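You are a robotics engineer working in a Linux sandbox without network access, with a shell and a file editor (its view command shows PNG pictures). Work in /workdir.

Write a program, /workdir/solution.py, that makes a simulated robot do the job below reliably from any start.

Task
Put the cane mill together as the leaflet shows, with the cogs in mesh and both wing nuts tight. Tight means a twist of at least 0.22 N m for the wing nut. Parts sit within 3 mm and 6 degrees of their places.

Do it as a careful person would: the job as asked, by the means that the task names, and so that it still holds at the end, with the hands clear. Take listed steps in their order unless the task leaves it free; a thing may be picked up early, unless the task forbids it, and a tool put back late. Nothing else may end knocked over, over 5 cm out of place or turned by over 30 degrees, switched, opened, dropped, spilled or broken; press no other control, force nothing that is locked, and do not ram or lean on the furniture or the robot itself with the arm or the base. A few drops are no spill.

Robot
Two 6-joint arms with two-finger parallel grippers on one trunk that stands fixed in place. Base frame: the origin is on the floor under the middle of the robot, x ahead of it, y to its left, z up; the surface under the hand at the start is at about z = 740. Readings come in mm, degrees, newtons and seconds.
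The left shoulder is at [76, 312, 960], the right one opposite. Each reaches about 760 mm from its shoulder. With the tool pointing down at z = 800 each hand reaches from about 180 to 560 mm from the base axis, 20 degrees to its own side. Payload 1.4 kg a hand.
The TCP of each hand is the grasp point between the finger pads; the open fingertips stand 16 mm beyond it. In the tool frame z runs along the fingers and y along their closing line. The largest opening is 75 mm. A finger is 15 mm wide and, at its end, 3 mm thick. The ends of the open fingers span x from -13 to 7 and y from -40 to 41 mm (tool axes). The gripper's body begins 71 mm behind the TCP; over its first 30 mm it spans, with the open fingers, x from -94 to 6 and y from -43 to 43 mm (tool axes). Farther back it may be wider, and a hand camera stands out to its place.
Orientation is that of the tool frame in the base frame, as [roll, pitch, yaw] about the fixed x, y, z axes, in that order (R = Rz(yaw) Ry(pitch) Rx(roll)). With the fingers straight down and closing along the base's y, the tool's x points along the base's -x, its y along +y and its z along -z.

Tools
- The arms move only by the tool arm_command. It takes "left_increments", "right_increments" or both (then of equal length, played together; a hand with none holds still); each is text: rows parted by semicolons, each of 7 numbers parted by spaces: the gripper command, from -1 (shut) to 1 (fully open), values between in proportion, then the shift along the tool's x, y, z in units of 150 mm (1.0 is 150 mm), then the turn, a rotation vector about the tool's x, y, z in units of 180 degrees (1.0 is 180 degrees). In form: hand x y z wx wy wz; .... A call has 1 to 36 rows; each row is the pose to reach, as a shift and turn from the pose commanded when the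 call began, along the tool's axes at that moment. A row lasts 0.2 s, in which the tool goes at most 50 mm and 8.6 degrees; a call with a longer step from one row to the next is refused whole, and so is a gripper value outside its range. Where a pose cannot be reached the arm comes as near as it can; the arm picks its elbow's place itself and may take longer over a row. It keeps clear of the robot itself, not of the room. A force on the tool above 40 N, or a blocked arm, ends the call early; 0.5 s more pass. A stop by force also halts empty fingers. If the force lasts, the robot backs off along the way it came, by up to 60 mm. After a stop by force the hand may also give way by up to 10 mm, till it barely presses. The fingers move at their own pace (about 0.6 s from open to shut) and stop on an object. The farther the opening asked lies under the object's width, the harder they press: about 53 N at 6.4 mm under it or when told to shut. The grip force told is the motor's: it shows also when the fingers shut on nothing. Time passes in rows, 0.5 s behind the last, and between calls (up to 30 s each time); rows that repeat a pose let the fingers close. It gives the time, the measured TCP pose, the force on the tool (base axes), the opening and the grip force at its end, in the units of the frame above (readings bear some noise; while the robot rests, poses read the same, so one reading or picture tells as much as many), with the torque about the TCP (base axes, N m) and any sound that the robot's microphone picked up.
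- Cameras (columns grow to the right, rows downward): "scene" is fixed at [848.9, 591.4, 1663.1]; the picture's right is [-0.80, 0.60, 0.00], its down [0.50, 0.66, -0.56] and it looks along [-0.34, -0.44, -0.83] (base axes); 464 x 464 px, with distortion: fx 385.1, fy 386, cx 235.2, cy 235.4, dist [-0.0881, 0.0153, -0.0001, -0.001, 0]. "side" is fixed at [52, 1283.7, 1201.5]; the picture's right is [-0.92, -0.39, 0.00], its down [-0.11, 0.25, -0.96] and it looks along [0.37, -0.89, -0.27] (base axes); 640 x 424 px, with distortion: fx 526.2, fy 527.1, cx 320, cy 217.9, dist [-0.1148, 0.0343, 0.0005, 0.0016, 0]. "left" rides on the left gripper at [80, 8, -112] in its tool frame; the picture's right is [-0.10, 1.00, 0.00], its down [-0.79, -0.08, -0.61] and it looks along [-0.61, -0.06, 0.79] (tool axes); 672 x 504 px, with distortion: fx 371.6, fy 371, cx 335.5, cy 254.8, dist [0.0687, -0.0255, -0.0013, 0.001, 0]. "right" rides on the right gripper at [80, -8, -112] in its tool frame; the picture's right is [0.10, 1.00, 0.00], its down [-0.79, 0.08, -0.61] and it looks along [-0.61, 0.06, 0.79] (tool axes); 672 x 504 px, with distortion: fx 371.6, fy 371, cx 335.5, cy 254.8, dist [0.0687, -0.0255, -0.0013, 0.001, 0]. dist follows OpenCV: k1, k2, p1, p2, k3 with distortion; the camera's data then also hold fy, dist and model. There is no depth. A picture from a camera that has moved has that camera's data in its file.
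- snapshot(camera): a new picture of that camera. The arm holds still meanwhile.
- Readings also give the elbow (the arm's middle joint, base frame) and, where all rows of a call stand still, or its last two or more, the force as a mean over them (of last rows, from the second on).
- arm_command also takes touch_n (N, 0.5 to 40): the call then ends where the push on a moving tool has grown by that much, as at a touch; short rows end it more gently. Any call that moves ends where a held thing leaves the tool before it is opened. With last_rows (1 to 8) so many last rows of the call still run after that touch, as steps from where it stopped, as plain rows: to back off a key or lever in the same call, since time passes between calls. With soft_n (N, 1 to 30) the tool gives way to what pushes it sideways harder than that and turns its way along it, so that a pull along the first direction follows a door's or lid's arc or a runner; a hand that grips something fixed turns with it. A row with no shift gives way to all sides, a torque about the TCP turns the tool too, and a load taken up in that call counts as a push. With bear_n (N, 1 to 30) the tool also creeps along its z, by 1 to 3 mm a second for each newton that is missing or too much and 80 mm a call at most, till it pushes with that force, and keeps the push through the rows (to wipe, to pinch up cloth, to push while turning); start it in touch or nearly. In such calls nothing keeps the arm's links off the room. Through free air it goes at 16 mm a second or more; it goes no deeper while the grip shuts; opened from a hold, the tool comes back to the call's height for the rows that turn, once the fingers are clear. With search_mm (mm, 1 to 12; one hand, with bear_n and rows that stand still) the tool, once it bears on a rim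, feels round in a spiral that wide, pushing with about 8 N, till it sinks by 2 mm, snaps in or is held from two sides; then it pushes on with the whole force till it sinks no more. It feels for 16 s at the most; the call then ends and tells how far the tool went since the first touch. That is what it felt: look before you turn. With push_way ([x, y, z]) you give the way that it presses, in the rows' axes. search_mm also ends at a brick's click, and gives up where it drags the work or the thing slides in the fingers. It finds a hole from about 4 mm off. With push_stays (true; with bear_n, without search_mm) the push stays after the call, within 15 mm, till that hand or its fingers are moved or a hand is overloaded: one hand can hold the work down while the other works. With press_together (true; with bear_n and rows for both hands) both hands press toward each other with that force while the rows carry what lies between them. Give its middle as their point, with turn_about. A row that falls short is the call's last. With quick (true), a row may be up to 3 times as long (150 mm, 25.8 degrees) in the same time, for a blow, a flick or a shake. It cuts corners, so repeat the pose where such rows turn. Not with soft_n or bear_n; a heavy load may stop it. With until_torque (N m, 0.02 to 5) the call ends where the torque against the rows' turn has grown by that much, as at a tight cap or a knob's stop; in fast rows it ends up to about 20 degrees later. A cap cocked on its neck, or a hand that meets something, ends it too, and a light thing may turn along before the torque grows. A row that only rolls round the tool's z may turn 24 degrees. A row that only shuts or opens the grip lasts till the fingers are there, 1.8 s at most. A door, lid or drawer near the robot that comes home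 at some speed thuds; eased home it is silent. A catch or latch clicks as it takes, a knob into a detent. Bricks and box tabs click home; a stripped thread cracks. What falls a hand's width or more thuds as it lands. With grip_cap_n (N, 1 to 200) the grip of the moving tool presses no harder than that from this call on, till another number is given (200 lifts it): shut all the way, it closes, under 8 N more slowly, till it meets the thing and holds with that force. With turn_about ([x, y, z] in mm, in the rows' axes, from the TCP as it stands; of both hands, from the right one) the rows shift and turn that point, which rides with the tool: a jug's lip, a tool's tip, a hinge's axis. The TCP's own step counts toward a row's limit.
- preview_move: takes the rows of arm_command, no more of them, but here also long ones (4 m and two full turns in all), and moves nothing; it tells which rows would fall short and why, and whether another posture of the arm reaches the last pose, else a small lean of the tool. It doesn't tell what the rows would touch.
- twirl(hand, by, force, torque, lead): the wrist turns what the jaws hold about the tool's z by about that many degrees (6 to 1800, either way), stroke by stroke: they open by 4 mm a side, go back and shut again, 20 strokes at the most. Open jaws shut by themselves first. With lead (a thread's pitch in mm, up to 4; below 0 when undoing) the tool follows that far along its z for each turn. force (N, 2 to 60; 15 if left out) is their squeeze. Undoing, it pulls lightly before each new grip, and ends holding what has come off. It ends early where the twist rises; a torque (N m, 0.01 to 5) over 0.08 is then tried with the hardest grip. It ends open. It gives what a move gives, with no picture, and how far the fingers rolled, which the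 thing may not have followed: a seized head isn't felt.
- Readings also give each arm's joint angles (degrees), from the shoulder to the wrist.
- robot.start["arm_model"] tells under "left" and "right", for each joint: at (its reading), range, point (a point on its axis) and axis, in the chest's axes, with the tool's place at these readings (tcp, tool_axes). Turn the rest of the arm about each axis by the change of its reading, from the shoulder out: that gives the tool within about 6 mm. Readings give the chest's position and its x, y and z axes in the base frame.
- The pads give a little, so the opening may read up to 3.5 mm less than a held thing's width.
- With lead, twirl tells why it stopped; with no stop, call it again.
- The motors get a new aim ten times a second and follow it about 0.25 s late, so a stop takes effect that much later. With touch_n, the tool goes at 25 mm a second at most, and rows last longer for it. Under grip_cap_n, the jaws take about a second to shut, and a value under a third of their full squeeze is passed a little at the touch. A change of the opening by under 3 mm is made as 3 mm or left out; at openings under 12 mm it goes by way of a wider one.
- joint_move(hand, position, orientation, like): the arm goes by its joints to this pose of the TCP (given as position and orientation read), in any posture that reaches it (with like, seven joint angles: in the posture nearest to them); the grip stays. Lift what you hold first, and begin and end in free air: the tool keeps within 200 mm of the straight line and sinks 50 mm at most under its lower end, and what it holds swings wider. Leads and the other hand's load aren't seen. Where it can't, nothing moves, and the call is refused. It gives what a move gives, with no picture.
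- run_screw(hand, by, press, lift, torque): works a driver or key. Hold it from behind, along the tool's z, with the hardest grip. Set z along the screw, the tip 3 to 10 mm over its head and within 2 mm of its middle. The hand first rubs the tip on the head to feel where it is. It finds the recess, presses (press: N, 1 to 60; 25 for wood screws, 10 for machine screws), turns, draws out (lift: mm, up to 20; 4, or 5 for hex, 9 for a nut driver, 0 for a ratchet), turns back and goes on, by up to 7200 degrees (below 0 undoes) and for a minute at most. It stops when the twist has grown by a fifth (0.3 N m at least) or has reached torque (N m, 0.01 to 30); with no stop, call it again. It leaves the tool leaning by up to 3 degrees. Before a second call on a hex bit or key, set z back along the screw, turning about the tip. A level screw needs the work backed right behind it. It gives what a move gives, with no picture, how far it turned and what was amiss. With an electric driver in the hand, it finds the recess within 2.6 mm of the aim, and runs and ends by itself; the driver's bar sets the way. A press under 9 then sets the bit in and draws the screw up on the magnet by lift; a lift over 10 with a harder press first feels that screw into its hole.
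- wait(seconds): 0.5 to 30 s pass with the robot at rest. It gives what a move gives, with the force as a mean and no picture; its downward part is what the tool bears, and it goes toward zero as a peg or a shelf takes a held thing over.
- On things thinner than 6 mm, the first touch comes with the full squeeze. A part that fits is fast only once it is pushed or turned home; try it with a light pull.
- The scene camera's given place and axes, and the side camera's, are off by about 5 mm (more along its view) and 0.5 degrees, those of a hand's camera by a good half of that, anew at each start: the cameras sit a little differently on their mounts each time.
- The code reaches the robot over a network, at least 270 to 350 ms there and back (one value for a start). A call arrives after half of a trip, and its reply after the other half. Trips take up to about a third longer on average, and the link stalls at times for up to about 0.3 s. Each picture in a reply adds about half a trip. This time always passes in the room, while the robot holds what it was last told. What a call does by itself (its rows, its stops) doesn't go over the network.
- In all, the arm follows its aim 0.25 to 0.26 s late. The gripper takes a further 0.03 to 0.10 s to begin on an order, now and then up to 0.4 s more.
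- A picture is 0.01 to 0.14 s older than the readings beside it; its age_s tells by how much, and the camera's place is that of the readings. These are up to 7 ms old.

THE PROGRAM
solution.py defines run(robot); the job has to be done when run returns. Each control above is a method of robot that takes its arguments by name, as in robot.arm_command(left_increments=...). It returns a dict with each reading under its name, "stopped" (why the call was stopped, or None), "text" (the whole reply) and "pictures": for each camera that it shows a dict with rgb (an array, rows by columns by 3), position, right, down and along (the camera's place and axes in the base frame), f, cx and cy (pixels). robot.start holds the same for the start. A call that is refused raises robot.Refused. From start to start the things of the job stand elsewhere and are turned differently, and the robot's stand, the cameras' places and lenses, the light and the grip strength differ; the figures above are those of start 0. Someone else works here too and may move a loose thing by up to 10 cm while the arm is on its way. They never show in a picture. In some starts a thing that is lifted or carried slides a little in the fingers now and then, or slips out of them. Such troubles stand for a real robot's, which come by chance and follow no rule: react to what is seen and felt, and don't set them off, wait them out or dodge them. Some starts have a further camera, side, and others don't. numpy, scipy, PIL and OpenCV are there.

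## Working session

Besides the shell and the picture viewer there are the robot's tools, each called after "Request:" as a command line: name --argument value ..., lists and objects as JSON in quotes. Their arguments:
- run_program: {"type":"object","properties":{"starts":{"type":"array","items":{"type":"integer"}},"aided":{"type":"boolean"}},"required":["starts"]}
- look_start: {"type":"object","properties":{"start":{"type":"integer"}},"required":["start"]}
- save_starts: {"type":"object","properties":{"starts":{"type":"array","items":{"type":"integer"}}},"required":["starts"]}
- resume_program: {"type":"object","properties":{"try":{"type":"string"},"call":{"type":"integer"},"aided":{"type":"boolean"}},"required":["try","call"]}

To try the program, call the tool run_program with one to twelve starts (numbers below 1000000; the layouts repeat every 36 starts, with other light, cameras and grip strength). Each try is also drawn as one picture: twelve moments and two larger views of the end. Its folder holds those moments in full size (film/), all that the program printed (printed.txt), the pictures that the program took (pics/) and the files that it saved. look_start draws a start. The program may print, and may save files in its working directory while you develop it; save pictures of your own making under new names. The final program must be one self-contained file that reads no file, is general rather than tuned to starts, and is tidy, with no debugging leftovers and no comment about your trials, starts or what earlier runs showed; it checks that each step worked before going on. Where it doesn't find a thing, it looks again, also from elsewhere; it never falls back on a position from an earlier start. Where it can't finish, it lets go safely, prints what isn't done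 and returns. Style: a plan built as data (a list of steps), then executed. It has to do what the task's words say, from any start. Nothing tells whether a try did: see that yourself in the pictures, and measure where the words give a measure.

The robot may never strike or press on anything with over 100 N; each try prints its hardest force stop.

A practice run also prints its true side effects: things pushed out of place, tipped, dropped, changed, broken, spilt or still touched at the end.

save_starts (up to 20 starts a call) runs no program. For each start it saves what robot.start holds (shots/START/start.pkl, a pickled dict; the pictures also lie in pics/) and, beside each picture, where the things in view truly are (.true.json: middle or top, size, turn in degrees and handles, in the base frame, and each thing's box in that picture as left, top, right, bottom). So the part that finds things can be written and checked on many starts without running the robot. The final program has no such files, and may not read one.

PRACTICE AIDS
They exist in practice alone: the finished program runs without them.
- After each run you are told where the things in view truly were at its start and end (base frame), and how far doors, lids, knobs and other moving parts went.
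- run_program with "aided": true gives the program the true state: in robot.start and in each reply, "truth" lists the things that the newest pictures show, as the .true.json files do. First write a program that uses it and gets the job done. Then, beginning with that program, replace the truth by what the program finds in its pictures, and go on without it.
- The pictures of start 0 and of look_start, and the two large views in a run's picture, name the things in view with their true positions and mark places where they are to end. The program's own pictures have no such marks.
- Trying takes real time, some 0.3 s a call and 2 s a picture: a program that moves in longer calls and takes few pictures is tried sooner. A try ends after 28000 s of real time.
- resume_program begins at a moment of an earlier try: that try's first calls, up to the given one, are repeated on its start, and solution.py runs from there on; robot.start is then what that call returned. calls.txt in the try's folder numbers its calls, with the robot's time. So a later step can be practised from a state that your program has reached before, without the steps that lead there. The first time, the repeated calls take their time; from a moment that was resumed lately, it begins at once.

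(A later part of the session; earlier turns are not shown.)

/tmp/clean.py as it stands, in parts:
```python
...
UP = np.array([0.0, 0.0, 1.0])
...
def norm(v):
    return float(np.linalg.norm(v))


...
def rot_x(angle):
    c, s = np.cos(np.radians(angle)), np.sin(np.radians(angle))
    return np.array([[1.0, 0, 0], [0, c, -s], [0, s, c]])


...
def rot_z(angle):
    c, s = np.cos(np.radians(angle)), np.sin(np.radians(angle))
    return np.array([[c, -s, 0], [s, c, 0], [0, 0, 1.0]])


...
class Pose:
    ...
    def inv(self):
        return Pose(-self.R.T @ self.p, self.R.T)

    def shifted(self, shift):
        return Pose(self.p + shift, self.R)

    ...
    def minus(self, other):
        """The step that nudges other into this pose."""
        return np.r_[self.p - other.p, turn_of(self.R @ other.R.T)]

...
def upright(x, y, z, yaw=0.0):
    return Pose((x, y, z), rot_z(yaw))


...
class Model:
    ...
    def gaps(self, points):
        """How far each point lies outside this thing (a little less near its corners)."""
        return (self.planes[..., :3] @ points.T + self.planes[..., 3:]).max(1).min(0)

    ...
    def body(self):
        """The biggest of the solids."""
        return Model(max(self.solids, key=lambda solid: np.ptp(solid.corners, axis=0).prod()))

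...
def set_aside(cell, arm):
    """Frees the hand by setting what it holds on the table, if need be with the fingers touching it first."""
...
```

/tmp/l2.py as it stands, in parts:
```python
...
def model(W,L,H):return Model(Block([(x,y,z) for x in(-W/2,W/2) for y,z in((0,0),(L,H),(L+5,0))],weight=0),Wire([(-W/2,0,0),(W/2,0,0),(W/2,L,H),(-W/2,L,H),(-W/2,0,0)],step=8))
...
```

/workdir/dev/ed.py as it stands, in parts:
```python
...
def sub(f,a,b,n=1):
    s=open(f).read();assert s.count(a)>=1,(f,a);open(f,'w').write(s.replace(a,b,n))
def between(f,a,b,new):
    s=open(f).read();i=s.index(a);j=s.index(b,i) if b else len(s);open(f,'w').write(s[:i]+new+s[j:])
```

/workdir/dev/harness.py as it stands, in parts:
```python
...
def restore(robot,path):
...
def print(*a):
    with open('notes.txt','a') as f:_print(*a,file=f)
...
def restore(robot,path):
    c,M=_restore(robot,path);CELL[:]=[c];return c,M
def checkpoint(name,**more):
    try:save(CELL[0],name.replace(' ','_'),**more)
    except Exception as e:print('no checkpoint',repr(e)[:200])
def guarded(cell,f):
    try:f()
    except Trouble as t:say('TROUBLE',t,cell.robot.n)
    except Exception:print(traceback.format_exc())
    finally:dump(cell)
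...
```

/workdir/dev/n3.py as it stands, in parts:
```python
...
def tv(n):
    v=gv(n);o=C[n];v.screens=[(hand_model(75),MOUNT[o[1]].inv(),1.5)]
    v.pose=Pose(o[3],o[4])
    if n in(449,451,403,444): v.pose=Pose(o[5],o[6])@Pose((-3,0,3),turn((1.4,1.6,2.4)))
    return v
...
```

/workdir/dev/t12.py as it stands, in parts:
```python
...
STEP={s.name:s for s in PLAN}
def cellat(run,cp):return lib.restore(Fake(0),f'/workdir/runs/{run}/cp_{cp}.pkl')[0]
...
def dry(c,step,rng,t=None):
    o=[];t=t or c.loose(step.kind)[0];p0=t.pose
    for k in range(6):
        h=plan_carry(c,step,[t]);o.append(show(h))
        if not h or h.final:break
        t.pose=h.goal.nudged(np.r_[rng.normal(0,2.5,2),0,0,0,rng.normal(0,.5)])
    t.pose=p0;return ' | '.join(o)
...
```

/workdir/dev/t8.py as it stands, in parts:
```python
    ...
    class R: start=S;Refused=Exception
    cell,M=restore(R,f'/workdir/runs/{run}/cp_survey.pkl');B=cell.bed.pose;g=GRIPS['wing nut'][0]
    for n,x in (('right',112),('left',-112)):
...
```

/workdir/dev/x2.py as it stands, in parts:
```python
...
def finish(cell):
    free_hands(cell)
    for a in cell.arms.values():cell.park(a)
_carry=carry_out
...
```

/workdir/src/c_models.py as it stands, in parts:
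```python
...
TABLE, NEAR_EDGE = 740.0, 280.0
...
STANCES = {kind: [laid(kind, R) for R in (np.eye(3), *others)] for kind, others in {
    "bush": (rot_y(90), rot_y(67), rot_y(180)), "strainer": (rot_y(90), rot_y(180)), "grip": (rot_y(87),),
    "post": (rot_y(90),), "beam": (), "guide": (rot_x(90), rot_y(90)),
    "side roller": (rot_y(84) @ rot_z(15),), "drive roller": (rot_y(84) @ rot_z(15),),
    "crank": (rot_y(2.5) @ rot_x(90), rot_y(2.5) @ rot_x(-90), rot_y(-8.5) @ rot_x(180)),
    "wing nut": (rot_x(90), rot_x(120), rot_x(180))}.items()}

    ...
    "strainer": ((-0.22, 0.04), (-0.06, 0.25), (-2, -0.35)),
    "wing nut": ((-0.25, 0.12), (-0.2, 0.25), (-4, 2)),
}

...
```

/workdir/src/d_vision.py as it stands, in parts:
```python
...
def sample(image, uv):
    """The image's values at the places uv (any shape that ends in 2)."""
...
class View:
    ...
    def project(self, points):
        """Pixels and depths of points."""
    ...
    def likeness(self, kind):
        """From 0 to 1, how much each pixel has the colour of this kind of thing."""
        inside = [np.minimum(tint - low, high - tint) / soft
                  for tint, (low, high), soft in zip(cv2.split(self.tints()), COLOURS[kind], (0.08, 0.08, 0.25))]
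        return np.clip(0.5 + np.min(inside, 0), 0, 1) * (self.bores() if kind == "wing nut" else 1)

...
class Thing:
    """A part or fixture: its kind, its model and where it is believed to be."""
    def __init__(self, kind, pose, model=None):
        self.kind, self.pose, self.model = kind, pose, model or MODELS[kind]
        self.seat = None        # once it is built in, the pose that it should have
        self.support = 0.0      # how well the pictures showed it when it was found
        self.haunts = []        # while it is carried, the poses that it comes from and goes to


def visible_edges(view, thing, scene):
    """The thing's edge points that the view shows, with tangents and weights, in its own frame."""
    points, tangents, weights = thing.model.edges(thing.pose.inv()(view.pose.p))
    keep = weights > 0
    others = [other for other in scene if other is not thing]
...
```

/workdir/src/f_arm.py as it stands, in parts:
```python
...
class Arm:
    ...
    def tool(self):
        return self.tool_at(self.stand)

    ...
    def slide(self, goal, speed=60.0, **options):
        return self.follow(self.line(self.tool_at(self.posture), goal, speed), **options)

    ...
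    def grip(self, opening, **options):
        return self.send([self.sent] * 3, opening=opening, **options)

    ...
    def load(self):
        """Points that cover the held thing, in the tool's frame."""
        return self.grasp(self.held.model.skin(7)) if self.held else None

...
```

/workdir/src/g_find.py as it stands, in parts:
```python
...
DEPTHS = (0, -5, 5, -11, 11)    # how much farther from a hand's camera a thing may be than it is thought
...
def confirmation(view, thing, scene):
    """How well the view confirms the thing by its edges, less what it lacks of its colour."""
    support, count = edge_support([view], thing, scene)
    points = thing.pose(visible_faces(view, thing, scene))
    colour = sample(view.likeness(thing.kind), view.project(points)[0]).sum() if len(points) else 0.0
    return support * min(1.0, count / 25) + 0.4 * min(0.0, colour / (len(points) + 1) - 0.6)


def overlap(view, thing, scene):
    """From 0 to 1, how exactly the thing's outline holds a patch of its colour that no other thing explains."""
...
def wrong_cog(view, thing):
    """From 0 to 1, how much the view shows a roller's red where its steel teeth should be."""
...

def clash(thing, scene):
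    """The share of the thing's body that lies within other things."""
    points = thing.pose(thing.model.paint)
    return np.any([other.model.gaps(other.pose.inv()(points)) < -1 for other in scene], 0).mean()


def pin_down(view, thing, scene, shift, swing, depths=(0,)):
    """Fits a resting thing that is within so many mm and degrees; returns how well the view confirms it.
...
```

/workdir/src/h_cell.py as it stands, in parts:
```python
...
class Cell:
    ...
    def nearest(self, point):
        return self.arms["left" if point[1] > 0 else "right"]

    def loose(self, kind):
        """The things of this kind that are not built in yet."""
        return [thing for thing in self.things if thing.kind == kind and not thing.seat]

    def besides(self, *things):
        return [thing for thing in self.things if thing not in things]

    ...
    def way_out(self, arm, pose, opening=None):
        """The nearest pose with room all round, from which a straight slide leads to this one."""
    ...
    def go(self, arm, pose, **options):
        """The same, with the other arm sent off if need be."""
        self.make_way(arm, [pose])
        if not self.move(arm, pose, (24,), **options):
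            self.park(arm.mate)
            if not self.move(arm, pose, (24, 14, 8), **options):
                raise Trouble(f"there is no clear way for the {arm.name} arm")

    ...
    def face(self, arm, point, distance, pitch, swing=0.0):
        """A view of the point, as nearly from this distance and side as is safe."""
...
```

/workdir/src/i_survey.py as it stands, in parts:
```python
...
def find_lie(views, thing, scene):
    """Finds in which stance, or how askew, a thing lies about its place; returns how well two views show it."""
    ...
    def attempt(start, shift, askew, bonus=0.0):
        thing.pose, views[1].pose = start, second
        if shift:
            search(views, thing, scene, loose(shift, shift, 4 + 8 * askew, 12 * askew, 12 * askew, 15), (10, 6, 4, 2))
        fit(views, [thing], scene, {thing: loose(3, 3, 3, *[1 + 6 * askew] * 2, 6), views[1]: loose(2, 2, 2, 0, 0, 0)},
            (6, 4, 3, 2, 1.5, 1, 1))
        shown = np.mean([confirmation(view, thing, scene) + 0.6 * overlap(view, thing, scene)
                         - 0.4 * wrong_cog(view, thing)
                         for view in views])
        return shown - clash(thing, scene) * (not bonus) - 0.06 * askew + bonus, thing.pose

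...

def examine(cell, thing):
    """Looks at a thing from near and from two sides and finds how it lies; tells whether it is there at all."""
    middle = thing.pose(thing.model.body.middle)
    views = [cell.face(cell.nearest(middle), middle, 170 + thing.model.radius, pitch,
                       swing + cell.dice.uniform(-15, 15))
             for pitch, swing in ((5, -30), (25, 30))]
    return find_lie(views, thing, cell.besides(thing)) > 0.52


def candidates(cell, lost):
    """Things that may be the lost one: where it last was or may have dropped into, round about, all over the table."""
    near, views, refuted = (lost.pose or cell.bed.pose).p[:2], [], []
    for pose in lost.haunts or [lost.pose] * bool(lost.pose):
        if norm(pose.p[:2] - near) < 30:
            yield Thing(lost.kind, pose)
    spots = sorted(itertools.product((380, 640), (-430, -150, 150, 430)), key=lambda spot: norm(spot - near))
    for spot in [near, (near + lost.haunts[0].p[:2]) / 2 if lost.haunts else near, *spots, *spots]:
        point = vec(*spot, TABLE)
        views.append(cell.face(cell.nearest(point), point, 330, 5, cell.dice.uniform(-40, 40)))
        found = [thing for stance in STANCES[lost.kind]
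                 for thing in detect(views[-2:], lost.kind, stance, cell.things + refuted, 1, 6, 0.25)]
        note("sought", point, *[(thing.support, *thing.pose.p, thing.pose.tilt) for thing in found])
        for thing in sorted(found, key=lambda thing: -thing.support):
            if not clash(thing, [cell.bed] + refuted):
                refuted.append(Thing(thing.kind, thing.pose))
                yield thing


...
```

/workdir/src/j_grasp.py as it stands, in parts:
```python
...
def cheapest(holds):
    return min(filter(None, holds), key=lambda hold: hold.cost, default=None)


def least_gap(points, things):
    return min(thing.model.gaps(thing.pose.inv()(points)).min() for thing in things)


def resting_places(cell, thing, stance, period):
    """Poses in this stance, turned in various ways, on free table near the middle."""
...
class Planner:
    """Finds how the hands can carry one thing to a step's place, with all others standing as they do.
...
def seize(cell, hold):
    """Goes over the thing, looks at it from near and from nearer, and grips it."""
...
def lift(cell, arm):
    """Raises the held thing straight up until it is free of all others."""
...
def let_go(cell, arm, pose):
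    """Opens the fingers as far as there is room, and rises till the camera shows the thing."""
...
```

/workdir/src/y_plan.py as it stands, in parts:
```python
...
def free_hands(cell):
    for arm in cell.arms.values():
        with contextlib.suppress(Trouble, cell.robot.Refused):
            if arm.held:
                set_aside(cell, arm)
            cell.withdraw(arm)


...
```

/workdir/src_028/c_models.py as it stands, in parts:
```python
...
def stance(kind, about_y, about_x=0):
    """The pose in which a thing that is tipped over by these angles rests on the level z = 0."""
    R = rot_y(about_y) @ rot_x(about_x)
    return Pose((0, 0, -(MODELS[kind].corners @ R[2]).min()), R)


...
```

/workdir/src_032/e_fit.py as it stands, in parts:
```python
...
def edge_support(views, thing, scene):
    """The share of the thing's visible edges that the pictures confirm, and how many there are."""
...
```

```bash
cd /workdir/dev; cp -r ../src ../src_033; cat ../src/k_put.py; cat x3.py; cat ed.py; grep -n "likeness" ../src/*.py
```

```text
# ----------------------------------------------------------------------------- fitting a part

class Step(NamedTuple):
    """One piece of work on one part."""
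    name: str
    work: Callable
    kind: str
    place: Pose             # in the bed's frame
    entry: float = 0.0      # how far over its place the part begins to go in
    onto: tuple = ()        # the earlier steps whose parts it meets, from the first to the last
    via: tuple = (0, 0, 0)  # a point that it has to come by, counted from its place
    let_go: float = 0.0     # how far over its place it may be let go
    twist: float = 0.0      # how far it is turned to the right before it is let go
    rock: float = 0.0       # how far it is turned to and fro, which leaves the cogs in the middle of their play
    hands: tuple = ("left", "right")


YAW_PLAY = {"post": 2.0, "side roller": 3.0, "drive roller": 1.5, "guide": 0.7, "beam": 0.3, "crank": 1.0}
TRIES = 12


def shifted_goal(cell, step, goal, which=0):
    """The goal, moved along with one of the parts that the thing has to meet."""
    if not step.onto:
        return goal
    part, mouth = cell.built[step.onto[which]], goal.p + UP * step.entry
    move = part.pose @ part.seat.inv()
    return goal.nudged(np.r_[(move(mouth) - mouth)[:2], 0, 0, 0, move.yaw * (step.kind == "crank")])


def receivers(cell, step):
    """The parts that the step has to meet, and how far each may have moved."""
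    parts = [cell.built[name] for name in step.onto]
    return {part: loose(0.5, 0.5, 0.3, *[0.05 if part.kind == "beam" else 0.4] * 2,
                        {"beam": 0.3, "bush": 0}.get(part.kind, 3)) for part in parts}


def lowest_hold(cell, arm, goal, entry):
    """How far over the goal the hand has to let go so that it touches nothing."""
    heights = np.arange(0, entry, 1.0)[:12]
    postures = [arm.posture_for(goal.shifted(UP * height) @ arm.grasp.inv()) for height in heights]
    return heights[np.argmax(np.r_[cell.clearances(arm, postures)[:-1] > 0, True])]


def feel_in(cell, arm, step, seat, count):
    """From just over its place, lowers the held thing into it; tells whether it got to the bottom.

    Each further try aims a little farther out, to another side.
    """
    mouth, goal, entry = shifted_goal(cell, step, seat), shifted_goal(cell, step, seat, -1), step.entry
    floor, outward = lowest_hold(cell, arm, goal, entry), (goal.p - arm.shoulder) * (1, 1, 0)
    offset = (0.4 * np.eye(3) + 0.85 * count ** 0.55 * rot_z(137 * count - 137)) @ outward / norm(outward)

    def height():
        return (arm.tool @ arm.grasp).p[2] - goal.p[2]

    def push(force):
        return Push(-force * UP, arm.grasp.p)

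    arm.aim(arm.grasp.p, mouth.shifted(offset + UP * entry) @ arm.grasp.inv(), 0.7, YAW_PLAY.get(step.kind))
    note("aimed", floor, mouth)
    arm.sink(arm.grasp.p, goal.p[2] + entry - 3)
    note("sunk", mouth)
    arm.press(push(5))
    note("pressed", mouth)
    for again, force in enumerate((3, 6, 6)):
        if again and floor + 4 < height() < entry - 4.5:
            cell.look(arm)
            note("stuck", goal)
            arm.slide(goal.shifted(UP * (height() + 2)) @ arm.grasp.inv(), 20, learn=False)
        if floor + 2 + 2 * (again > 1) < height() < entry - 4.5:
            arm.slide(goal.shifted(UP * (floor - 2)) @ arm.grasp.inv(), 45, push=push(force), learn=False)
            note("home", goal)
    return height() < min(floor + 4, entry - 4.5) and norm(((arm.tool @ arm.grasp).p - goal.p)[:2]) < 9


def bring(cell, arm, step, goal):
    """Carries the held thing to over its goal, with the other hand's camera looking on."""
    via = cell.bed.pose.R @ (*step.via[:2], max(step.via[2], step.entry))
    ends = [goal.shifted(shift) @ arm.grasp.inv() for shift in (via + 22 * UP, 0 * UP)]
    cell.make_way(arm, ends)
    cell.go(arm, cell.way_out(arm, ends[0]), rest=2)
    cell.watch(arm, ends, [Thing(step.kind, goal.shifted(UP * (step.entry + 10))), *receivers(cell, step)])
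    cell.look(arm)
    note("staged", goal)
    near = shifted_goal(cell, step, goal).shifted(via + 12 * UP) @ arm.grasp.inv()
    if any(step.via) or norm((arm.tool.p - near.p)[:2]) > 10:
        arm.slide(near, 30, rest=2, learn=False)


def in_place(cell, step, thing):
    """Whether the thing sits in the step's place; how it is turned counts where pegs or rods decide that."""
    miss = thing.pose.minus(shifted_goal(cell, step, cell.bed.pose @ step.place, -1))
    if step.twist:
        miss[2] = max(miss[2], 0) if miss[2] > -10 else miss[2]
    return (norm(miss[:3]) < 3.5 and thing.pose.tilt < 6
            and (thing.kind not in ("guide", "beam") or abs(wrap(miss[5], 180)) < 5))


def check_seat(cell, arm, thing, entry):
    """Looks where the thing that the arm has let go has come to rest."""
    views, goal, found = cell.look(arm), thing.pose, []
    for rise, aside in ((0, 0), (4, 0), (8, 0), (entry, 0), (0, 18), (entry, 12)):
        thing.pose = goal.shifted(UP * rise)
        if aside:
            search(views, thing, cell.things, loose(aside, aside, 0, 0, 0, 10 * (thing.kind in PERIODS)), (10, 6, 4, 2))
        fit(views, [thing], cell.things, {thing: loose(1, 1, 2, 2, 2, 3 * (thing.kind in PERIODS))},
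            (4, 3, 2, 1.5, 1, 1))
        found.append((edge_support(views, thing, cell.things)[0] - 0.08 * (rise + aside > 0), thing.pose))
    support, thing.pose = best_of(found)
    note("left", thing.pose.minus(goal), tuple(pair[0] for pair in found))
    if support < 0.36:
        thing.pose = goal
        raise Lost(thing, "is not to be seen in its place")


def put(cell, arm, step, seat):
    """Carries the held thing to its seat, fits it there, lets go and looks how it sits."""
    thing = arm.held
    bring(cell, arm, step, seat)
    for count in range(TRIES):
        over = shifted_goal(cell, step, seat).shifted(UP * (step.entry + 10))
        arm.slide(over @ arm.grasp.inv(), 30, rest=2, learn=False)
        cell.look(arm, receivers(cell, step))
        note("looked", shifted_goal(cell, step, seat), *[thing.pose.minus(thing.seat) for thing in receivers(cell, step)])
        if feel_in(cell, arm, step, seat, count):
            break
        arm.slide(arm.tool.shifted(UP * (seat.p[2] + step.entry + 20 - (arm.tool @ arm.grasp).p[2])), 40, learn=False)
    else:
        raise Trouble(f"the {thing.kind} does not go into its place")
    goal = shifted_goal(cell, step, seat, -1)
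    if step.twist:
        arm.follow(arm.arc(arm.tool, goal.p, -step.twist, 35), Push(-4 * UP, arm.grasp.p), learn=False)
        goal = Pose(goal.p, rot_z((arm.tool @ arm.grasp).yaw))
        note("twisted", goal)
    let_go(cell, arm, goal)
    check_seat(cell, arm, thing, step.entry)


def drop_test(robot,names,limit=1500):
    """lets go of parts on the way, and sees whether they are found and taken again"""
    cell=Cell(Counted(robot));rng=np.random.default_rng(start_no());G=globals();want=[None];_follow=Arm.follow;_put=put
    class Enough(Exception):pass
    def follow(s,postures,*a,**k):
        who=traceback.extract_stack(limit=2)[0].name
        if s.held and want[0] and who==want[0]:
            want[0]=None;n=max(1,int(len(postures)*rng.uniform(*((.3,1) if who=='slide' else (.05,.8)))))
            _follow(s,postures[:n],learn=False);note('LETTING FALL',s.held.kind,(s.tool@s.grasp).p);h,s.held=s.held,None
            s.grip(s.width+5);s.held=h;s.grip(0)
        return _follow(s,postures,*a,**k)
    Arm.follow=follow
    def put2(cell,arm,step,seat):
        if step.name in ('strainer','left lower bush','middle lower bush','right lower bush','right post','left post','guide'):return _put(cell,arm,step,seat)
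        if want[0]:cell.go(arm,(seat.shifted(UP*80))@arm.grasp.inv())
        set_aside(cell,arm);raise Enough
    G['put']=put2
    def work():
        survey(cell);checkpoint('survey')
        for name in names:
            want[0]='travel' if rng.random()<.75 else 'slide'
            try:
                for _ in range(5):
                    if name in cell.built or max(r.reply['t'] for r in cell.arms.values())>limit:break
                    note(name);_carry(cell,STEP[name]._replace(onto=(),work=fit_part))
                    checkpoint(name)
            except Enough:note('ENOUGH',name)
            cell.missing=[]
        finish(cell)
    guarded(cell,work)
import os;os.chdir('/workdir')
def sub(f,a,b,n=1):
    s=open(f).read();assert s.count(a)>=1,(f,a);open(f,'w').write(s.replace(a,b,n))
def between(f,a,b,new):
    s=open(f).read();i=s.index(a);j=s.index(b,i) if b else len(s);open(f,'w').write(s[:i]+new+s[j:])
../src/d_vision.py:110:    def likeness(self, kind):
../src/e_fit.py:94:            colours += view.likeness(thing.kind)[tuple(stepped_pixels(view, thing, points, steps))].sum(1)
../src/g_find.py:30:        votes[seen] += sample(view.likeness(kind), view.project(grid.reshape(-1, 3)[seen])[0]) - 0.3
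../src/g_find.py:52:    colour = sample(view.likeness(thing.kind), view.project(points)[0]).sum() if len(points) else 0.0
../src/g_find.py:66:    colour = sample(view.likeness(thing.kind), view.project(beyond)[0])
../src/g_find.py:76:    return sample(view.likeness(thing.kind), view.project(points)[0]).mean()
../src/i_survey.py:11:        votes += seen * (sample(view.likeness("bed"), view.project(grid)[0]) - 0.4)
```

```bash
cd /workdir/dev; cat > e1.py <<'E'
from ed import *
sub('src/c_models.py','''"wing nut": (rot_x(90), rot_x(120), rot_x(180))}''','''"wing nut": (rot_x(90), rot_x(90) @ rot_z(15), rot_x(90) @ rot_z(-15), rot_x(121), rot_x(180))}''')
sub('src/c_models.py','''    "wing nut": ((-0.25, 0.12), (-0.2, 0.25), (-4, 2)),
''','''    "wing nut": STEEL, "fallen wing nut": STEEL,
''')
sub('src/d_vision.py','''        self.haunts = []        # while it is carried, the poses that it comes from and goes to
''','''        self.haunts = []        # while it is carried, the poses that it comes from and goes to

    @property
    def colour(self):
        """The name of its colour. A wing nut also shows a dark bore, but only as long as it stands."""
        return "fallen wing nut" if self.kind == "wing nut" and self.pose.tilt > 45 else self.kind
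''')
sub('src/e_fit.py','view.likeness(thing.kind)[','view.likeness(thing.colour)[')
sub('src/g_find.py','colour = sample(view.likeness(thing.kind), view.project(points)[0]).sum()','colour = sample(view.likeness(thing.colour), view.project(points)[0]).sum()')
sub('src/g_find.py','''def clash(thing, scene):''','''def evidence(view, thing, scene):
    """How well the view shows the thing lying just so. Steel mirrors the table, so there only the edges count."""
    if thing.kind == "wing nut":
        support, count = edge_support([view], thing, scene)
        return 1.35 * support * min(1.0, count / 25)
    return confirmation(view, thing, scene) + 0.6 * overlap(view, thing, scene) - 0.4 * wrong_cog(view, thing)


def unstable(thing, scene):
    """Whether the thing leans in a way in which it cannot rest, with nothing near that might prop it."""
    tilts = np.array([180] + [stance.tilt for stance in STANCES[thing.kind]])
    return np.abs(tilts - thing.pose.tilt).min() > 15 and least_gap(thing.pose(thing.model.corners), scene) > 6


def least_gap(points, things):
    return min(thing.model.gaps(thing.pose.inv()(points)).min() for thing in things)


def clash(thing, scene):''')
sub('src/j_grasp.py','''def least_gap(points, things):
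    return min(thing.model.gaps(thing.pose.inv()(points)).min() for thing in things)


''','')
between('src/i_survey.py','        shown = np.mean([confirmation(view','        return shown','''        shown = np.mean([evidence(view, thing, scene) for view in views]) - 0.15 * unstable(thing, scene)
''')
between('src/i_survey.py','def examine(','def candidates(','''def examine(cell, thing):
    """Looks at a thing from near and from two sides and finds how it lies; tells whether it is there at all.

    If it seems to be well off the middle of the views, it is looked at again there.
    """
    for _ in range(2):
        middle = thing.pose(thing.model.body.middle)
        views = [cell.face(cell.nearest(middle), middle, 170 + thing.model.radius, pitch,
                           swing + cell.dice.uniform(-15, 15))
                 for pitch, swing in ((5, -30), (25, 30))]
        merit = find_lie(views, thing, cell.besides(thing))
        if merit < 0.4 or norm(thing.pose(thing.model.body.middle) - middle) < 45:
            break
    return merit > 0.52


''')
E
python3 e1.py; grep -n "^GREEN\|^WOOD\|^IRON" -B1 -A1 ../src/c_models.py; grep -n "def tilt" -A4 ../src/*.py; head -30 t12.py; head -30 t13.py; grep -i -n "stop\|force" ../runs/033_start214/calls.txt | head
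```

```text
80-# Ranges of redness, blueness and brightness, as logarithms against the bare table.
81:GREEN = (-0.9, -0.25), (-0.5, 0.15), (-3, 1)
82:WOOD = (0.1, 0.37), (-0.46, -0.16), (-1.5, 0.6)
83:IRON_RED = (0.33, 0.7), (-0.5, 0.08), (-3, 0)
84-COLOURS = {
../src/a_head.py:96:    def tilt(self):
../src/a_head.py-97-        return float(np.degrees(np.arccos(np.clip(self.R[2, 2], -1, 1))))
../src/a_head.py-98-
../src/a_head.py-99-
../src/a_head.py-100-def upright(x, y, z, yaw=0.0):
"""planner dry run from a checkpoint: t12.py RUN cp step [n]"""
from fake import *
import time,lib,json;lib.note=lambda *a:0
G=lib.__dict__;exec(open('harness.py').read().split('def say')[0].split('_send,_snap')[0],G);exec('class Counted'+open('harness.py').read().split('class Counted')[1].split('def dump')[0]+'def say'+open('harness.py').read().split('def say')[1].split('_print=print')[0],G)
STEP={s.name:s for s in PLAN}
def cellat(run,cp):return lib.restore(Fake(0),f'/workdir/runs/{run}/cp_{cp}.pkl')[0]
def show(h):
    if not h:return 'NONE'
    t=h.thing;z=(t.pose@h.tool).R;y=(h.goal@h.tool).R;hd=lambda R:np.degrees(np.arctan2(-R[0,1],R[1,1]));pi=lambda R:np.degrees(np.arcsin(-R[2,0]))
    return '%s%s %s p%.0f>%.0f h%.0f>%.0f c%.1f %s'%(h.grip.point,'tight'*(h.grip.spare<8),h.arm.name[0],pi(z),pi(y),hd(z),hd(y),h.cost,'DONE' if h.final else 'to %s %.0f'%(h.goal.p[:2].round(),h.goal.yaw))
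def dry(c,step,rng,t=None):
    o=[];t=t or c.loose(step.kind)[0];p0=t.pose
    for k in range(6):
        h=plan_carry(c,step,[t]);o.append(show(h))
        if not h or h.final:break
        t.pose=h.goal.nudged(np.r_[rng.normal(0,2.5,2),0,0,0,rng.normal(0,.5)])
    t.pose=p0;return ' | '.join(o)
if __name__=='__main__':
    c=cellat(sys.argv[1],sys.argv[2]);rng=np.random.default_rng(0)
    for n in range(int(sys.argv[4]) if len(sys.argv)>4 else 1):t0=time.time();print(dry(c,STEP[sys.argv[3]],rng),'%.0fs'%(time.time()-t0),flush=True)
"""planner dry run over layouts with random arm errors: t13.py first last seed"""
from t12 import *
rng=np.random.default_rng(int(sys.argv[3]))
for s in range(int(sys.argv[1]),int(sys.argv[2])):
    c=Cell(Fake(s));c.bed=Thing('bed',upright(520,40,774,-90));c.things=[c.bed]+truth(s)+[Thing('wing nut',upright(330,-250-60*k,740,s*37+50*k)) for k in (0,1)];t0=time.time()
    for a in c.arms.values():a.errors=a.errors+np.r_[rng.normal(0,(1,.7,1,2.5,1.5,1.5)),[0]*15]
    print(s,end=' ')
    for step in PLAN:
        if step.work not in(fit_part,fit_crank):continue
        things=sorted(c.loose(step.kind),key=lambda t:t.pose.p[0])[:3];o=[];cost=0
        if not things:print('[none',step.name,']',end='');continue
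        for k in range(6):
            h=plan_carry(c,step,things);o.append(show(h))
            if not h:break
            cost=max(cost,h.cost);t=h.thing;things=sorted(c.loose(step.kind),key=lambda t:t.pose.p[0])[:3]
            if h.final:break
            t.pose=h.goal.nudged(np.r_[rng.normal(0,2.5,2),0,0,0,rng.normal(0,.5)])
        t=t if h else things[0];t.seat=t.pose=c.bed.pose@step.place
        if not h or len(o)>2 or cost>22:print('\n   ',step.name,' | '.join(o),end='')
    print('\n  %.0fs'%(time.time()-t0),flush=True)
```

```bash
cd /workdir/dev; python3 - <<'E'
from ed import *
sub('src/c_models.py','''COLOURS = {
''','''STEEL = (-0.25, 0.12), (-0.2, 0.25), (-4, 2)
COLOURS = {
''')
E
cat > n4.py <<'E'
from n3 import *
def note(*a): print('  ',*[np.round(x,2) if not isinstance(x,(str,tuple)) else x for x in a[:6]],[(round(float(x[0])),x[1]) for x in a[6:]])
import lib;lib.note=note
crank=Thing('crank',upright(584,-258,740,13)@upright(-57.5,0,0));other=Thing('wing nut',upright(480,-284,740,58))
import time
for ns,p in (((444,446),upright(415,-225,740,30)),((467,470),upright(372,44,740,90)),((474,476),upright(372,44,740,90)),((483,485),upright(372,44,740,90)),((449,451),upright(490,-322,740,90)),((467,470),upright(372,-100,740,90))):
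    t=Thing('wing nut',p);V=[tv(n) for n in ns];t0=time.time()
    m=find_lie(V,t,scene+[crank,other]);print(ns,round(m,2),'roll',np.degrees(np.arcsin(t.pose.R[2,0])).round(),round(time.time()-t0),flush=True)
    if ns==(483,485):
        for n in (464,467,470,474,480,483,485):
            for d in ((0,0),(5,-4),(-6,3)):
                q=Thing('wing nut',t.pose.shifted((*d,0)));s=pin_down(tv(n),q,scene,8,8,DEPTHS);print('     pin',n,round(s,2),q.pose.minus(t.pose),end=';')
            print()
E
cat > n6.py <<'E'
from t12 import *
c=cellat('032_start149','beam');rng=np.random.default_rng(0);t=c.loose('wing nut')[0];print([x.pose.p for x in c.loose('wing nut')])
for st in (2,4,5):
  for k in range(4):
    t.pose=upright(*[(372,44),(430,-330),(600,-200),(400,280)][k],740,rng.uniform(0,360))@STANCES['wing nut'][st];t0=time.time()
    print(st,t.pose.p,t.pose.R[:,2],dry(c,STEP['right wing nut'],rng,t),'%.0fs'%(time.time()-t0),flush=True)
E
(time python3 n4.py) > n4.txt 2>&1 & timeout 400 python3 n6.py; wait; cat n4.txt
```

```text
[array([ 395.73, -450.14,  739.61]), array([ 400.54, -290.84,  739.73])]
2 [372.   44.  748.2] [-0.76  0.65  0.  ] (0, 0, 5.5) r p5>20 h49>118 c39.0 to [375.  50.] -62 | (0, 3, 15) r p40>-30 h28>148 c24.9 to [363.  42.] 58 | (0, 3, 15) l p5>25 h-31>-32 c13.4 to [371.  34.] 58 | (0, 0, 10) r p25>25 h58>68 c8.3 DONE 15s
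2 [ 430.  -330.   748.2] [-0.92 -0.4   0.  ] (0, 0, 5.5) r p25>10 h-66>-32 c40.6 to [373.  52.] -32 | (0, 3, 15) r p40>-30 h58>148 c24.5 to [363.  42.] 58 | (0, 3, 15) l p5>25 h-32>-32 c13.4 to [366.  37.] 58 | (0, 0, 10) r p25>25 h59>68 c8.3 DONE 17s
2 [ 600.  -200.   748.2] [ 0.18 -0.98  0.  ] (0, 0, 5.5) r p25>10 h10>-32 c38.9 to [375.  55.] -32 | (0, 3, 15) l p-25>45 h-122>-32 c24.4 to [371.  45.] 58 | (0, 3, 15) l p10>30 h-32>-32 c13.5 to [366.  46.] 58 | (0, 0, 10) r p25>25 h58>68 c8.2 DONE 16s
2 [400.  280.  748.2] [-0.93  0.38  0.  ] (0, 3, 15)tight l p38>-30 h-22>-122 c42.3 to [367.  31.] 148 | (0, -3, 15) l p-0>20 h58>-32 c13.9 to [371.  45.] 58 | (0, 0, 10) r p25>25 h58>68 c8.2 DONE 13s
4 [372.   44.  752.6] [-0.55 -0.66 -0.52] (0, 3, 15) r p31>-0 h50>58 c39.7 to [375.  44.] -32 | (0, 3, 15) r p40>-30 h58>148 c24.5 to [367.  47.] 58 | (0, 3, 15) l p5>25 h-31>-32 c13.4 to [374.  40.] 58 | (0, 0, 10) r p25>25 h59>68 c8.3 DONE 18s
4 [ 430.  -330.   752.6] [-0.6   0.61 -0.52] (0, 3, 15) r p11>-0 h-46>58 c41.1 to [371.  53.] -32 | (0, 3, 15) r p50>-40 h58>148 c30.7 to [368.  46.] 58 | (0, 3, 15) l p5>25 h-32>-32 c13.4 to [366.  35.] 58 | (0, 0, 10) r p25>25 h58>68 c8.3 DONE 16s
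4 [ 600.  -200.   752.6] [-0.82 -0.25 -0.52] (0, 3, 15) r p31>-0 h17>58 c39.9 to [380.  48.] -32 | (0, 3, 15) r p40>-30 h58>148 c24.5 to [363.  37.] 58 | (0, 3, 15) l p5>25 h-32>-32 c13.4 to [374.  37.] 58 | (0, 0, 10) r p25>25 h59>68 c8.3 DONE 14s
4 [400.  280.  752.6] [-0.3  -0.8  -0.52] (0, 3, 15) l p6>-5 h69>58 c46.8 to [379.  55.] -32 | (0, 3, 15) r p50>-40 h58>148 c30.7 to [361.  43.] 58 | (0, 3, 15) l p5>25 h-32>-32 c13.4 to [371.  34.] 58 | (0, 0, 10) r p25>25 h58>68 c8.3 DONE 16s
5 [372.   44.  760.8] [ 0.  0. -1.] (0, -3, 15) l p-20>50 h-104>-92 c49.5 to [374.  15.] 178 | (0, -3, 15) r p50>-40 h88>148 c32.3 to [367.  40.] -122 | (0, -3, 15) l p5>25 h-32>-32 c13.4 to [374.  35.] -122 | (0, 0, 10) r p25>25 h58>68 c8.3 DONE 15s
5 [ 430.  -330.   760.8] [-0.  0. -1.] (0, 3, 15) r p50>-20 h-8>118 c52.8 to [364.  47.] 28 | (0, 3, 15) r p20>-0 h118>58 c40.7 to [374.  43.] -32 | (0, 3, 15) r p40>-30 h58>148 c24.5 to [363.  42.] 58 | (0, 3, 15) l p5>25 h-32>-32 c13.4 to [369.  43.] 58 | (0, 0, 10) r p25>25 h57>68 c8.2 DONE 26s
5 [ 600.  -200.   760.8] [-0. -0. -1.] (0, 3, 15) r p50>-20 h19>118 c51.6 to [349.  51.] 28 | (0, 3, 15) r p20>-0 h118>58 c40.7 to [376.  45.] -32 | (0, 3, 15) l p-25>45 h-122>-32 c24.5 to [371.  40.] 58 | (0, 3, 15) l p10>30 h-32>-32 c13.6 to [367.  43.] 58 | (0, 0, 10) r p25>25 h58>68 c8.2 DONE 26s
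5 [400.  280.  760.8] [-0.  0. -1.] (0, 3, 15) l p-30>40 h95>-92 c48.6 to [369.  50.] -2 | (0, 3, 15) r p50>-40 h89>148 c32.2 to [367.  42.] 58 | (0, 3, 15) l p5>25 h-31>-32 c13.5 to [373.  38.] 58 | (0, 0, 10) r p25>25 h58>68 c8.3 DONE 15s
   examined wing nut 0.46 [ 487.67 -327.72  753.41] 120.71 [ 0.8   0.32 -0.51] [(46, 121), (43, 132), (42, 115), (40, 122), (22, 60), (19, 59), (17, 59)]
(444, 446) 0.46 roll -0.0 17
   examined wing nut 0.63 [375.42  43.72 749.7 ] 94.74 [-0.96  0.26 -0.08] [(63, 95), (63, 91), (63, 94), (63, 91), (45, 85), (49, 85), (46, 84)]
(467, 470) 0.63 roll -16.0 12
   examined wing nut 0.63 [374.81  43.52 748.81] 90.21 [-0.96  0.29 -0.  ] [(61, 90), (56, 90), (56, 90), (56, 82), (35, 92), (33, 93), (45, 93)]
(474, 476) 0.63 roll -15.0 10
   examined wing nut 0.65 [375.63  43.93 747.23] 90.33 [-0.96  0.28 -0.01] [(62, 90), (59, 91), (56, 93), (55, 92), (40, 91), (39, 95), (42, 90)]
(483, 485) 0.65 roll -15.0 11
     pin 464 0.59 [-6.12 -1.31  7.57 -0.04 -0.07  0.84];     pin 464 0.27 [  6.24  -5.18 -11.62   0.    -0.03   8.67];     pin 464 0.59 [-6.11 -1.24  7.8  -0.05 -0.07  0.95];
     pin 467 0.39 [ -0.24  -5.01 -11.01   0.03  -0.03   2.56];     pin 467 0.39 [-0.58 -2.19 -2.32 -0.02 -0.01  0.86];     pin 467 0.39 [-0.56 -2.63 -3.5  -0.02 -0.    0.97];
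     pin 470 0.55 [ 0.69 -0.36  0.41  0.02 -0.01  0.69];     pin 470 0.55 [ 1.56 -0.49 -0.42  0.01 -0.    0.45];     pin 470 0.55 [-0.48 -0.27  1.5   0.02 -0.02  0.67];
     pin 474 0.38 [ 4.33 -6.73 -8.26 -0.01  0.   -5.01];     pin 474 0.44 [ 4.87 -4.95 -6.41 -0.01  0.01  0.28];     pin 474 0.4 [ 2.81 -4.78 -5.03 -0.    0.   -3.11];
     pin 480 0.39 [-1.62  5.23 -1.08  0.03 -0.    3.44];     pin 480 0.38 [-1.2   8.24 -5.08  0.03 -0.01 -0.03];     pin 480 0.39 [-1.56  5.69 -1.57  0.04 -0.01  3.04];
     pin 483 0.41 [-0.3   0.26  0.52 -0.01  0.04 -0.55];     pin 483 0.4 [-0.4   0.66  0.98 -0.    0.03 -0.26];     pin 483 0.4 [-0.56  1.04  1.55  0.01  0.03 -0.29];
     pin 485 0.57 [ 0.93 -0.39 -0.13 -0.01 -0.03  0.02];     pin 485 0.56 [ 1.7  -0.54 -0.9  -0.03 -0.02 -0.17];     pin 485 0.56 [ 0.24 -0.34  0.54 -0.04 -0.04 -0.27];
   examined wing nut 0.75 [ 482.31 -325.62  748.88] 120.48 [ 0.8   0.31 -0.51] [(75, 120), (69, 120), (69, 119), (67, 120), (59, 59), (44, 60), (46, 60)]
(449, 451) 0.75 roll 0.0 10
   examined wing nut 0.13 [ 389.87 -119.99  767.81] 179.93 [-0.  0. -1.] [(13, 180), (13, 180), (13, 180), (13, 180), (5, 0), (12, 9), (11, 14)]
(467, 470) 0.13 roll 0.0 10

real	1m14.761s
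user	1m13.668s
sys	0m0.657s
```

```bash
cd /workdir/dev; cat x2.py | head -60; python3 -c "
import pickle,glob
for f in glob.glob('/workdir/runs/032*/cp_s[ut]r*.pkl'): print(f,pickle.load(open(f,'rb'))['call'])"
```

```text
STEP={s.name:s for s in PLAN}
def steps(cell,first=None,last=None):
    N=[s.name for s in PLAN]
    for step in PLAN[N.index(first) if first else 0:N.index(last)+1 if last else None]:
        if step.name in cell.built:continue
        say(step.name);carry_out(cell,step);checkpoint(step.name)
def strip_test(cell):
    global TIGHT,note
    TIGHT=1.3;n0=note;seen=[]
    def note(what,*a):
        n0(what,*a)
        if what=='twist':seen.append(1);print('      ',[l for l in cell.arms['left'].reply['text'].split('\n') if not l.startswith(('left_','right_','chest','t:','left joints','right joints'))])
        if what=='nut' and seen:raise Trouble('test over')
    try:tighten(cell,STEP['left wing nut tight'])
    except Trouble as t:say(t)
    cell.arms['left'].slacken(58);cell.arms['left'].slide(cell.arms['left'].tool.shifted(UP*35),50,learn=False)
def finish(cell):
    free_hands(cell)
    for a in cell.arms.values():cell.park(a)
_carry=carry_out
def carry_out(cell,step):
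    if max(r.reply['t'] for r in cell.arms.values())>LIMIT:raise Trouble('practice time is up')
    _carry(cell,step)
LIMIT=3600
def full(robot,after=None):
    cell=Cell(Counted(robot));guarded(cell,lambda:(survey(cell),checkpoint('survey'),assemble(cell),after and after(cell),finish(cell)))
/workdir/runs/032_start160/cp_strainer_held.pkl 51
/workdir/runs/032_start160/cp_survey.pkl 41
/workdir/runs/032_start160/cp_strainer.pkl 68
/workdir/runs/032_start149/cp_strainer_held.pkl 48
/workdir/runs/032_start149/cp_survey.pkl 38
/workdir/runs/032_start149/cp_strainer.pkl 64
/workdir/runs/032_start163/cp_strainer_held.pkl 55
/workdir/runs/032_start163/cp_survey.pkl 38
/workdir/runs/032_start163/cp_strainer.pkl 71
/workdir/runs/032_start171/cp_strainer_held.pkl 60
/workdir/runs/032_start171/cp_survey.pkl 40
/workdir/runs/032_start171/cp_strainer.pkl 76
```

```bash
cd /workdir/dev; cat >> x3.py <<'E'

def nut_test(robot,run,stances):
    """lays a wing nut down in various stances, forgets how it lies, and has it found and stood up again"""
    cell,_=restore(robot,f'/workdir/runs/{run}/cp_survey.pkl');G=globals();rng=np.random.default_rng(3)
    class Enough(Exception):pass
    def put2(cell,arm,step,seat):
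        set_aside(cell,arm);raise Enough
    G['put']=put2
    def work():
        step=STEP['right wing nut']
        for st,where in stances:
            nut=min(cell.loose('wing nut'),key=lambda t:t.pose.p[0]);P=Planner(cell,nut,step)
            stops=list(resting_places(cell,nut,STANCES['wing nut'][st],360))
            hold=cheapest(P.hold(a,nut.pose,s,False) for s in stops for a in cell.arms.values())
            if not hold:note('no way to lay it',st);continue
            note('LAYING',st,hold.goal.p,hold.goal.tilt,hold.grip.point)
            try:
                seize(cell,hold);lift(cell,hold.arm)
                arm=hold.arm;goal=hold.goal.shifted(UP*(TABLE-hold.goal(nut.model.corners)[:,2].min()+6));tool=goal@arm.grasp.inv()
                cell.go(arm,cell.way_out(arm,tool.shifted(UP*40)));arm.slide(tool,50,learn=False);let_go(cell,arm,goal)
            except Trouble as t:note('laying failed',str(t));free_hands(cell)
            nut.pose=upright(*(nut.pose.p[:2]+where),TABLE,0);nut.haunts=[];cell.things.remove(nut);cell.missing.append(nut)
            checkpoint(f'laid{st}')
            try:
                for _ in range(5):note(step.name);_carry(cell,step)
            except Enough:note('ENOUGH')
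        finish(cell)
    guarded(cell,work)
E
python3 build.py dev "nut_test(robot,'032_start149',[(1,(10,-10)),(4,(-20,60))])"
```

```text
2680 lines
```

Request:
resume_program --try "032_start149" --call 38

```text
start 149: the program ran to its end; ended at 1338 s after 309 calls; force stops 0; side effects: none; picture: runs/034_start149/film.png
truly, at the start (base frame, mm): brass bush middle [567.0, 302.0, 749.0], turned -85.0 degrees; brass bush middle [471.0, 307.0, 749.0], turned -55.0 degrees; brass bush middle [640.0, 315.0, 749.0], turned -106.0 degrees; brass bush middle [396.0, 448.0, 749.0], turned -106.0 degrees; brass bush middle [497.0, 389.0, 749.0], turned -71.0 degrees; brass bush middle [575.0, 349.0, 749.0], turned -79.0 degrees; long drive roller middle [506.0, 227.0, 819.0], turned -91.0 degrees; side roller middle [418.0, 228.0, 803.0], turned -91.0 degrees; side roller middle [594.0, 225.0, 803.0], turned -91.0 degrees; mill post middle [403.0, 528.0, 781.0], turned -107.0 degrees; mill post middle [473.0, 540.0, 781.0], turned -83.0 degrees; green top beam middle [553.0, -179.0, 749.0], turned 1.0 degrees; cane guide middle [685.0, -363.0, 771.0], turned -63.0 degrees; juice strainer middle [484.0, -365.0, 752.0], turned -69.0 degrees; red crank middle [626.0, -251.0, 761.0], turned 7.0 degrees; crank grip middle [584.0, -329.0, 763.0], turned -92.0 degrees
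truly, at the end (base frame, mm): brass bush middle [567.0, 302.0, 749.0], turned -85.0 degrees; brass bush middle [471.0, 307.0, 749.0], turned -55.0 degrees; brass bush middle [640.0, 315.0, 749.0], turned -106.0 degrees; brass bush middle [396.0, 448.0, 749.0], turned -106.0 degrees; brass bush middle [497.0, 389.0, 749.0], turned -71.0 degrees; brass bush middle [575.0, 349.0, 749.0], turned -79.0 degrees; long drive roller middle [506.0, 227.0, 819.0], turned -91.0 degrees; side roller middle [418.0, 228.0, 803.0], turned -91.0 degrees; side roller middle [594.0, 225.0, 803.0], turned -91.0 degrees; mill post middle [403.0, 528.0, 781.0], turned -107.0 degrees; mill post middle [473.0, 540.0, 781.0], turned -83.0 degrees; green top beam middle [553.0, -179.0, 749.0], turned 1.0 degrees; cane guide middle [685.0, -363.0, 771.0], turned -63.0 degrees; juice strainer middle [484.0, -365.0, 752.0], turned -69.0 degrees; red crank middle [626.0, -251.0, 761.0], turned 7.0 degrees; crank grip middle [584.0, -329.0, 763.0], turned -92.0 degrees
```

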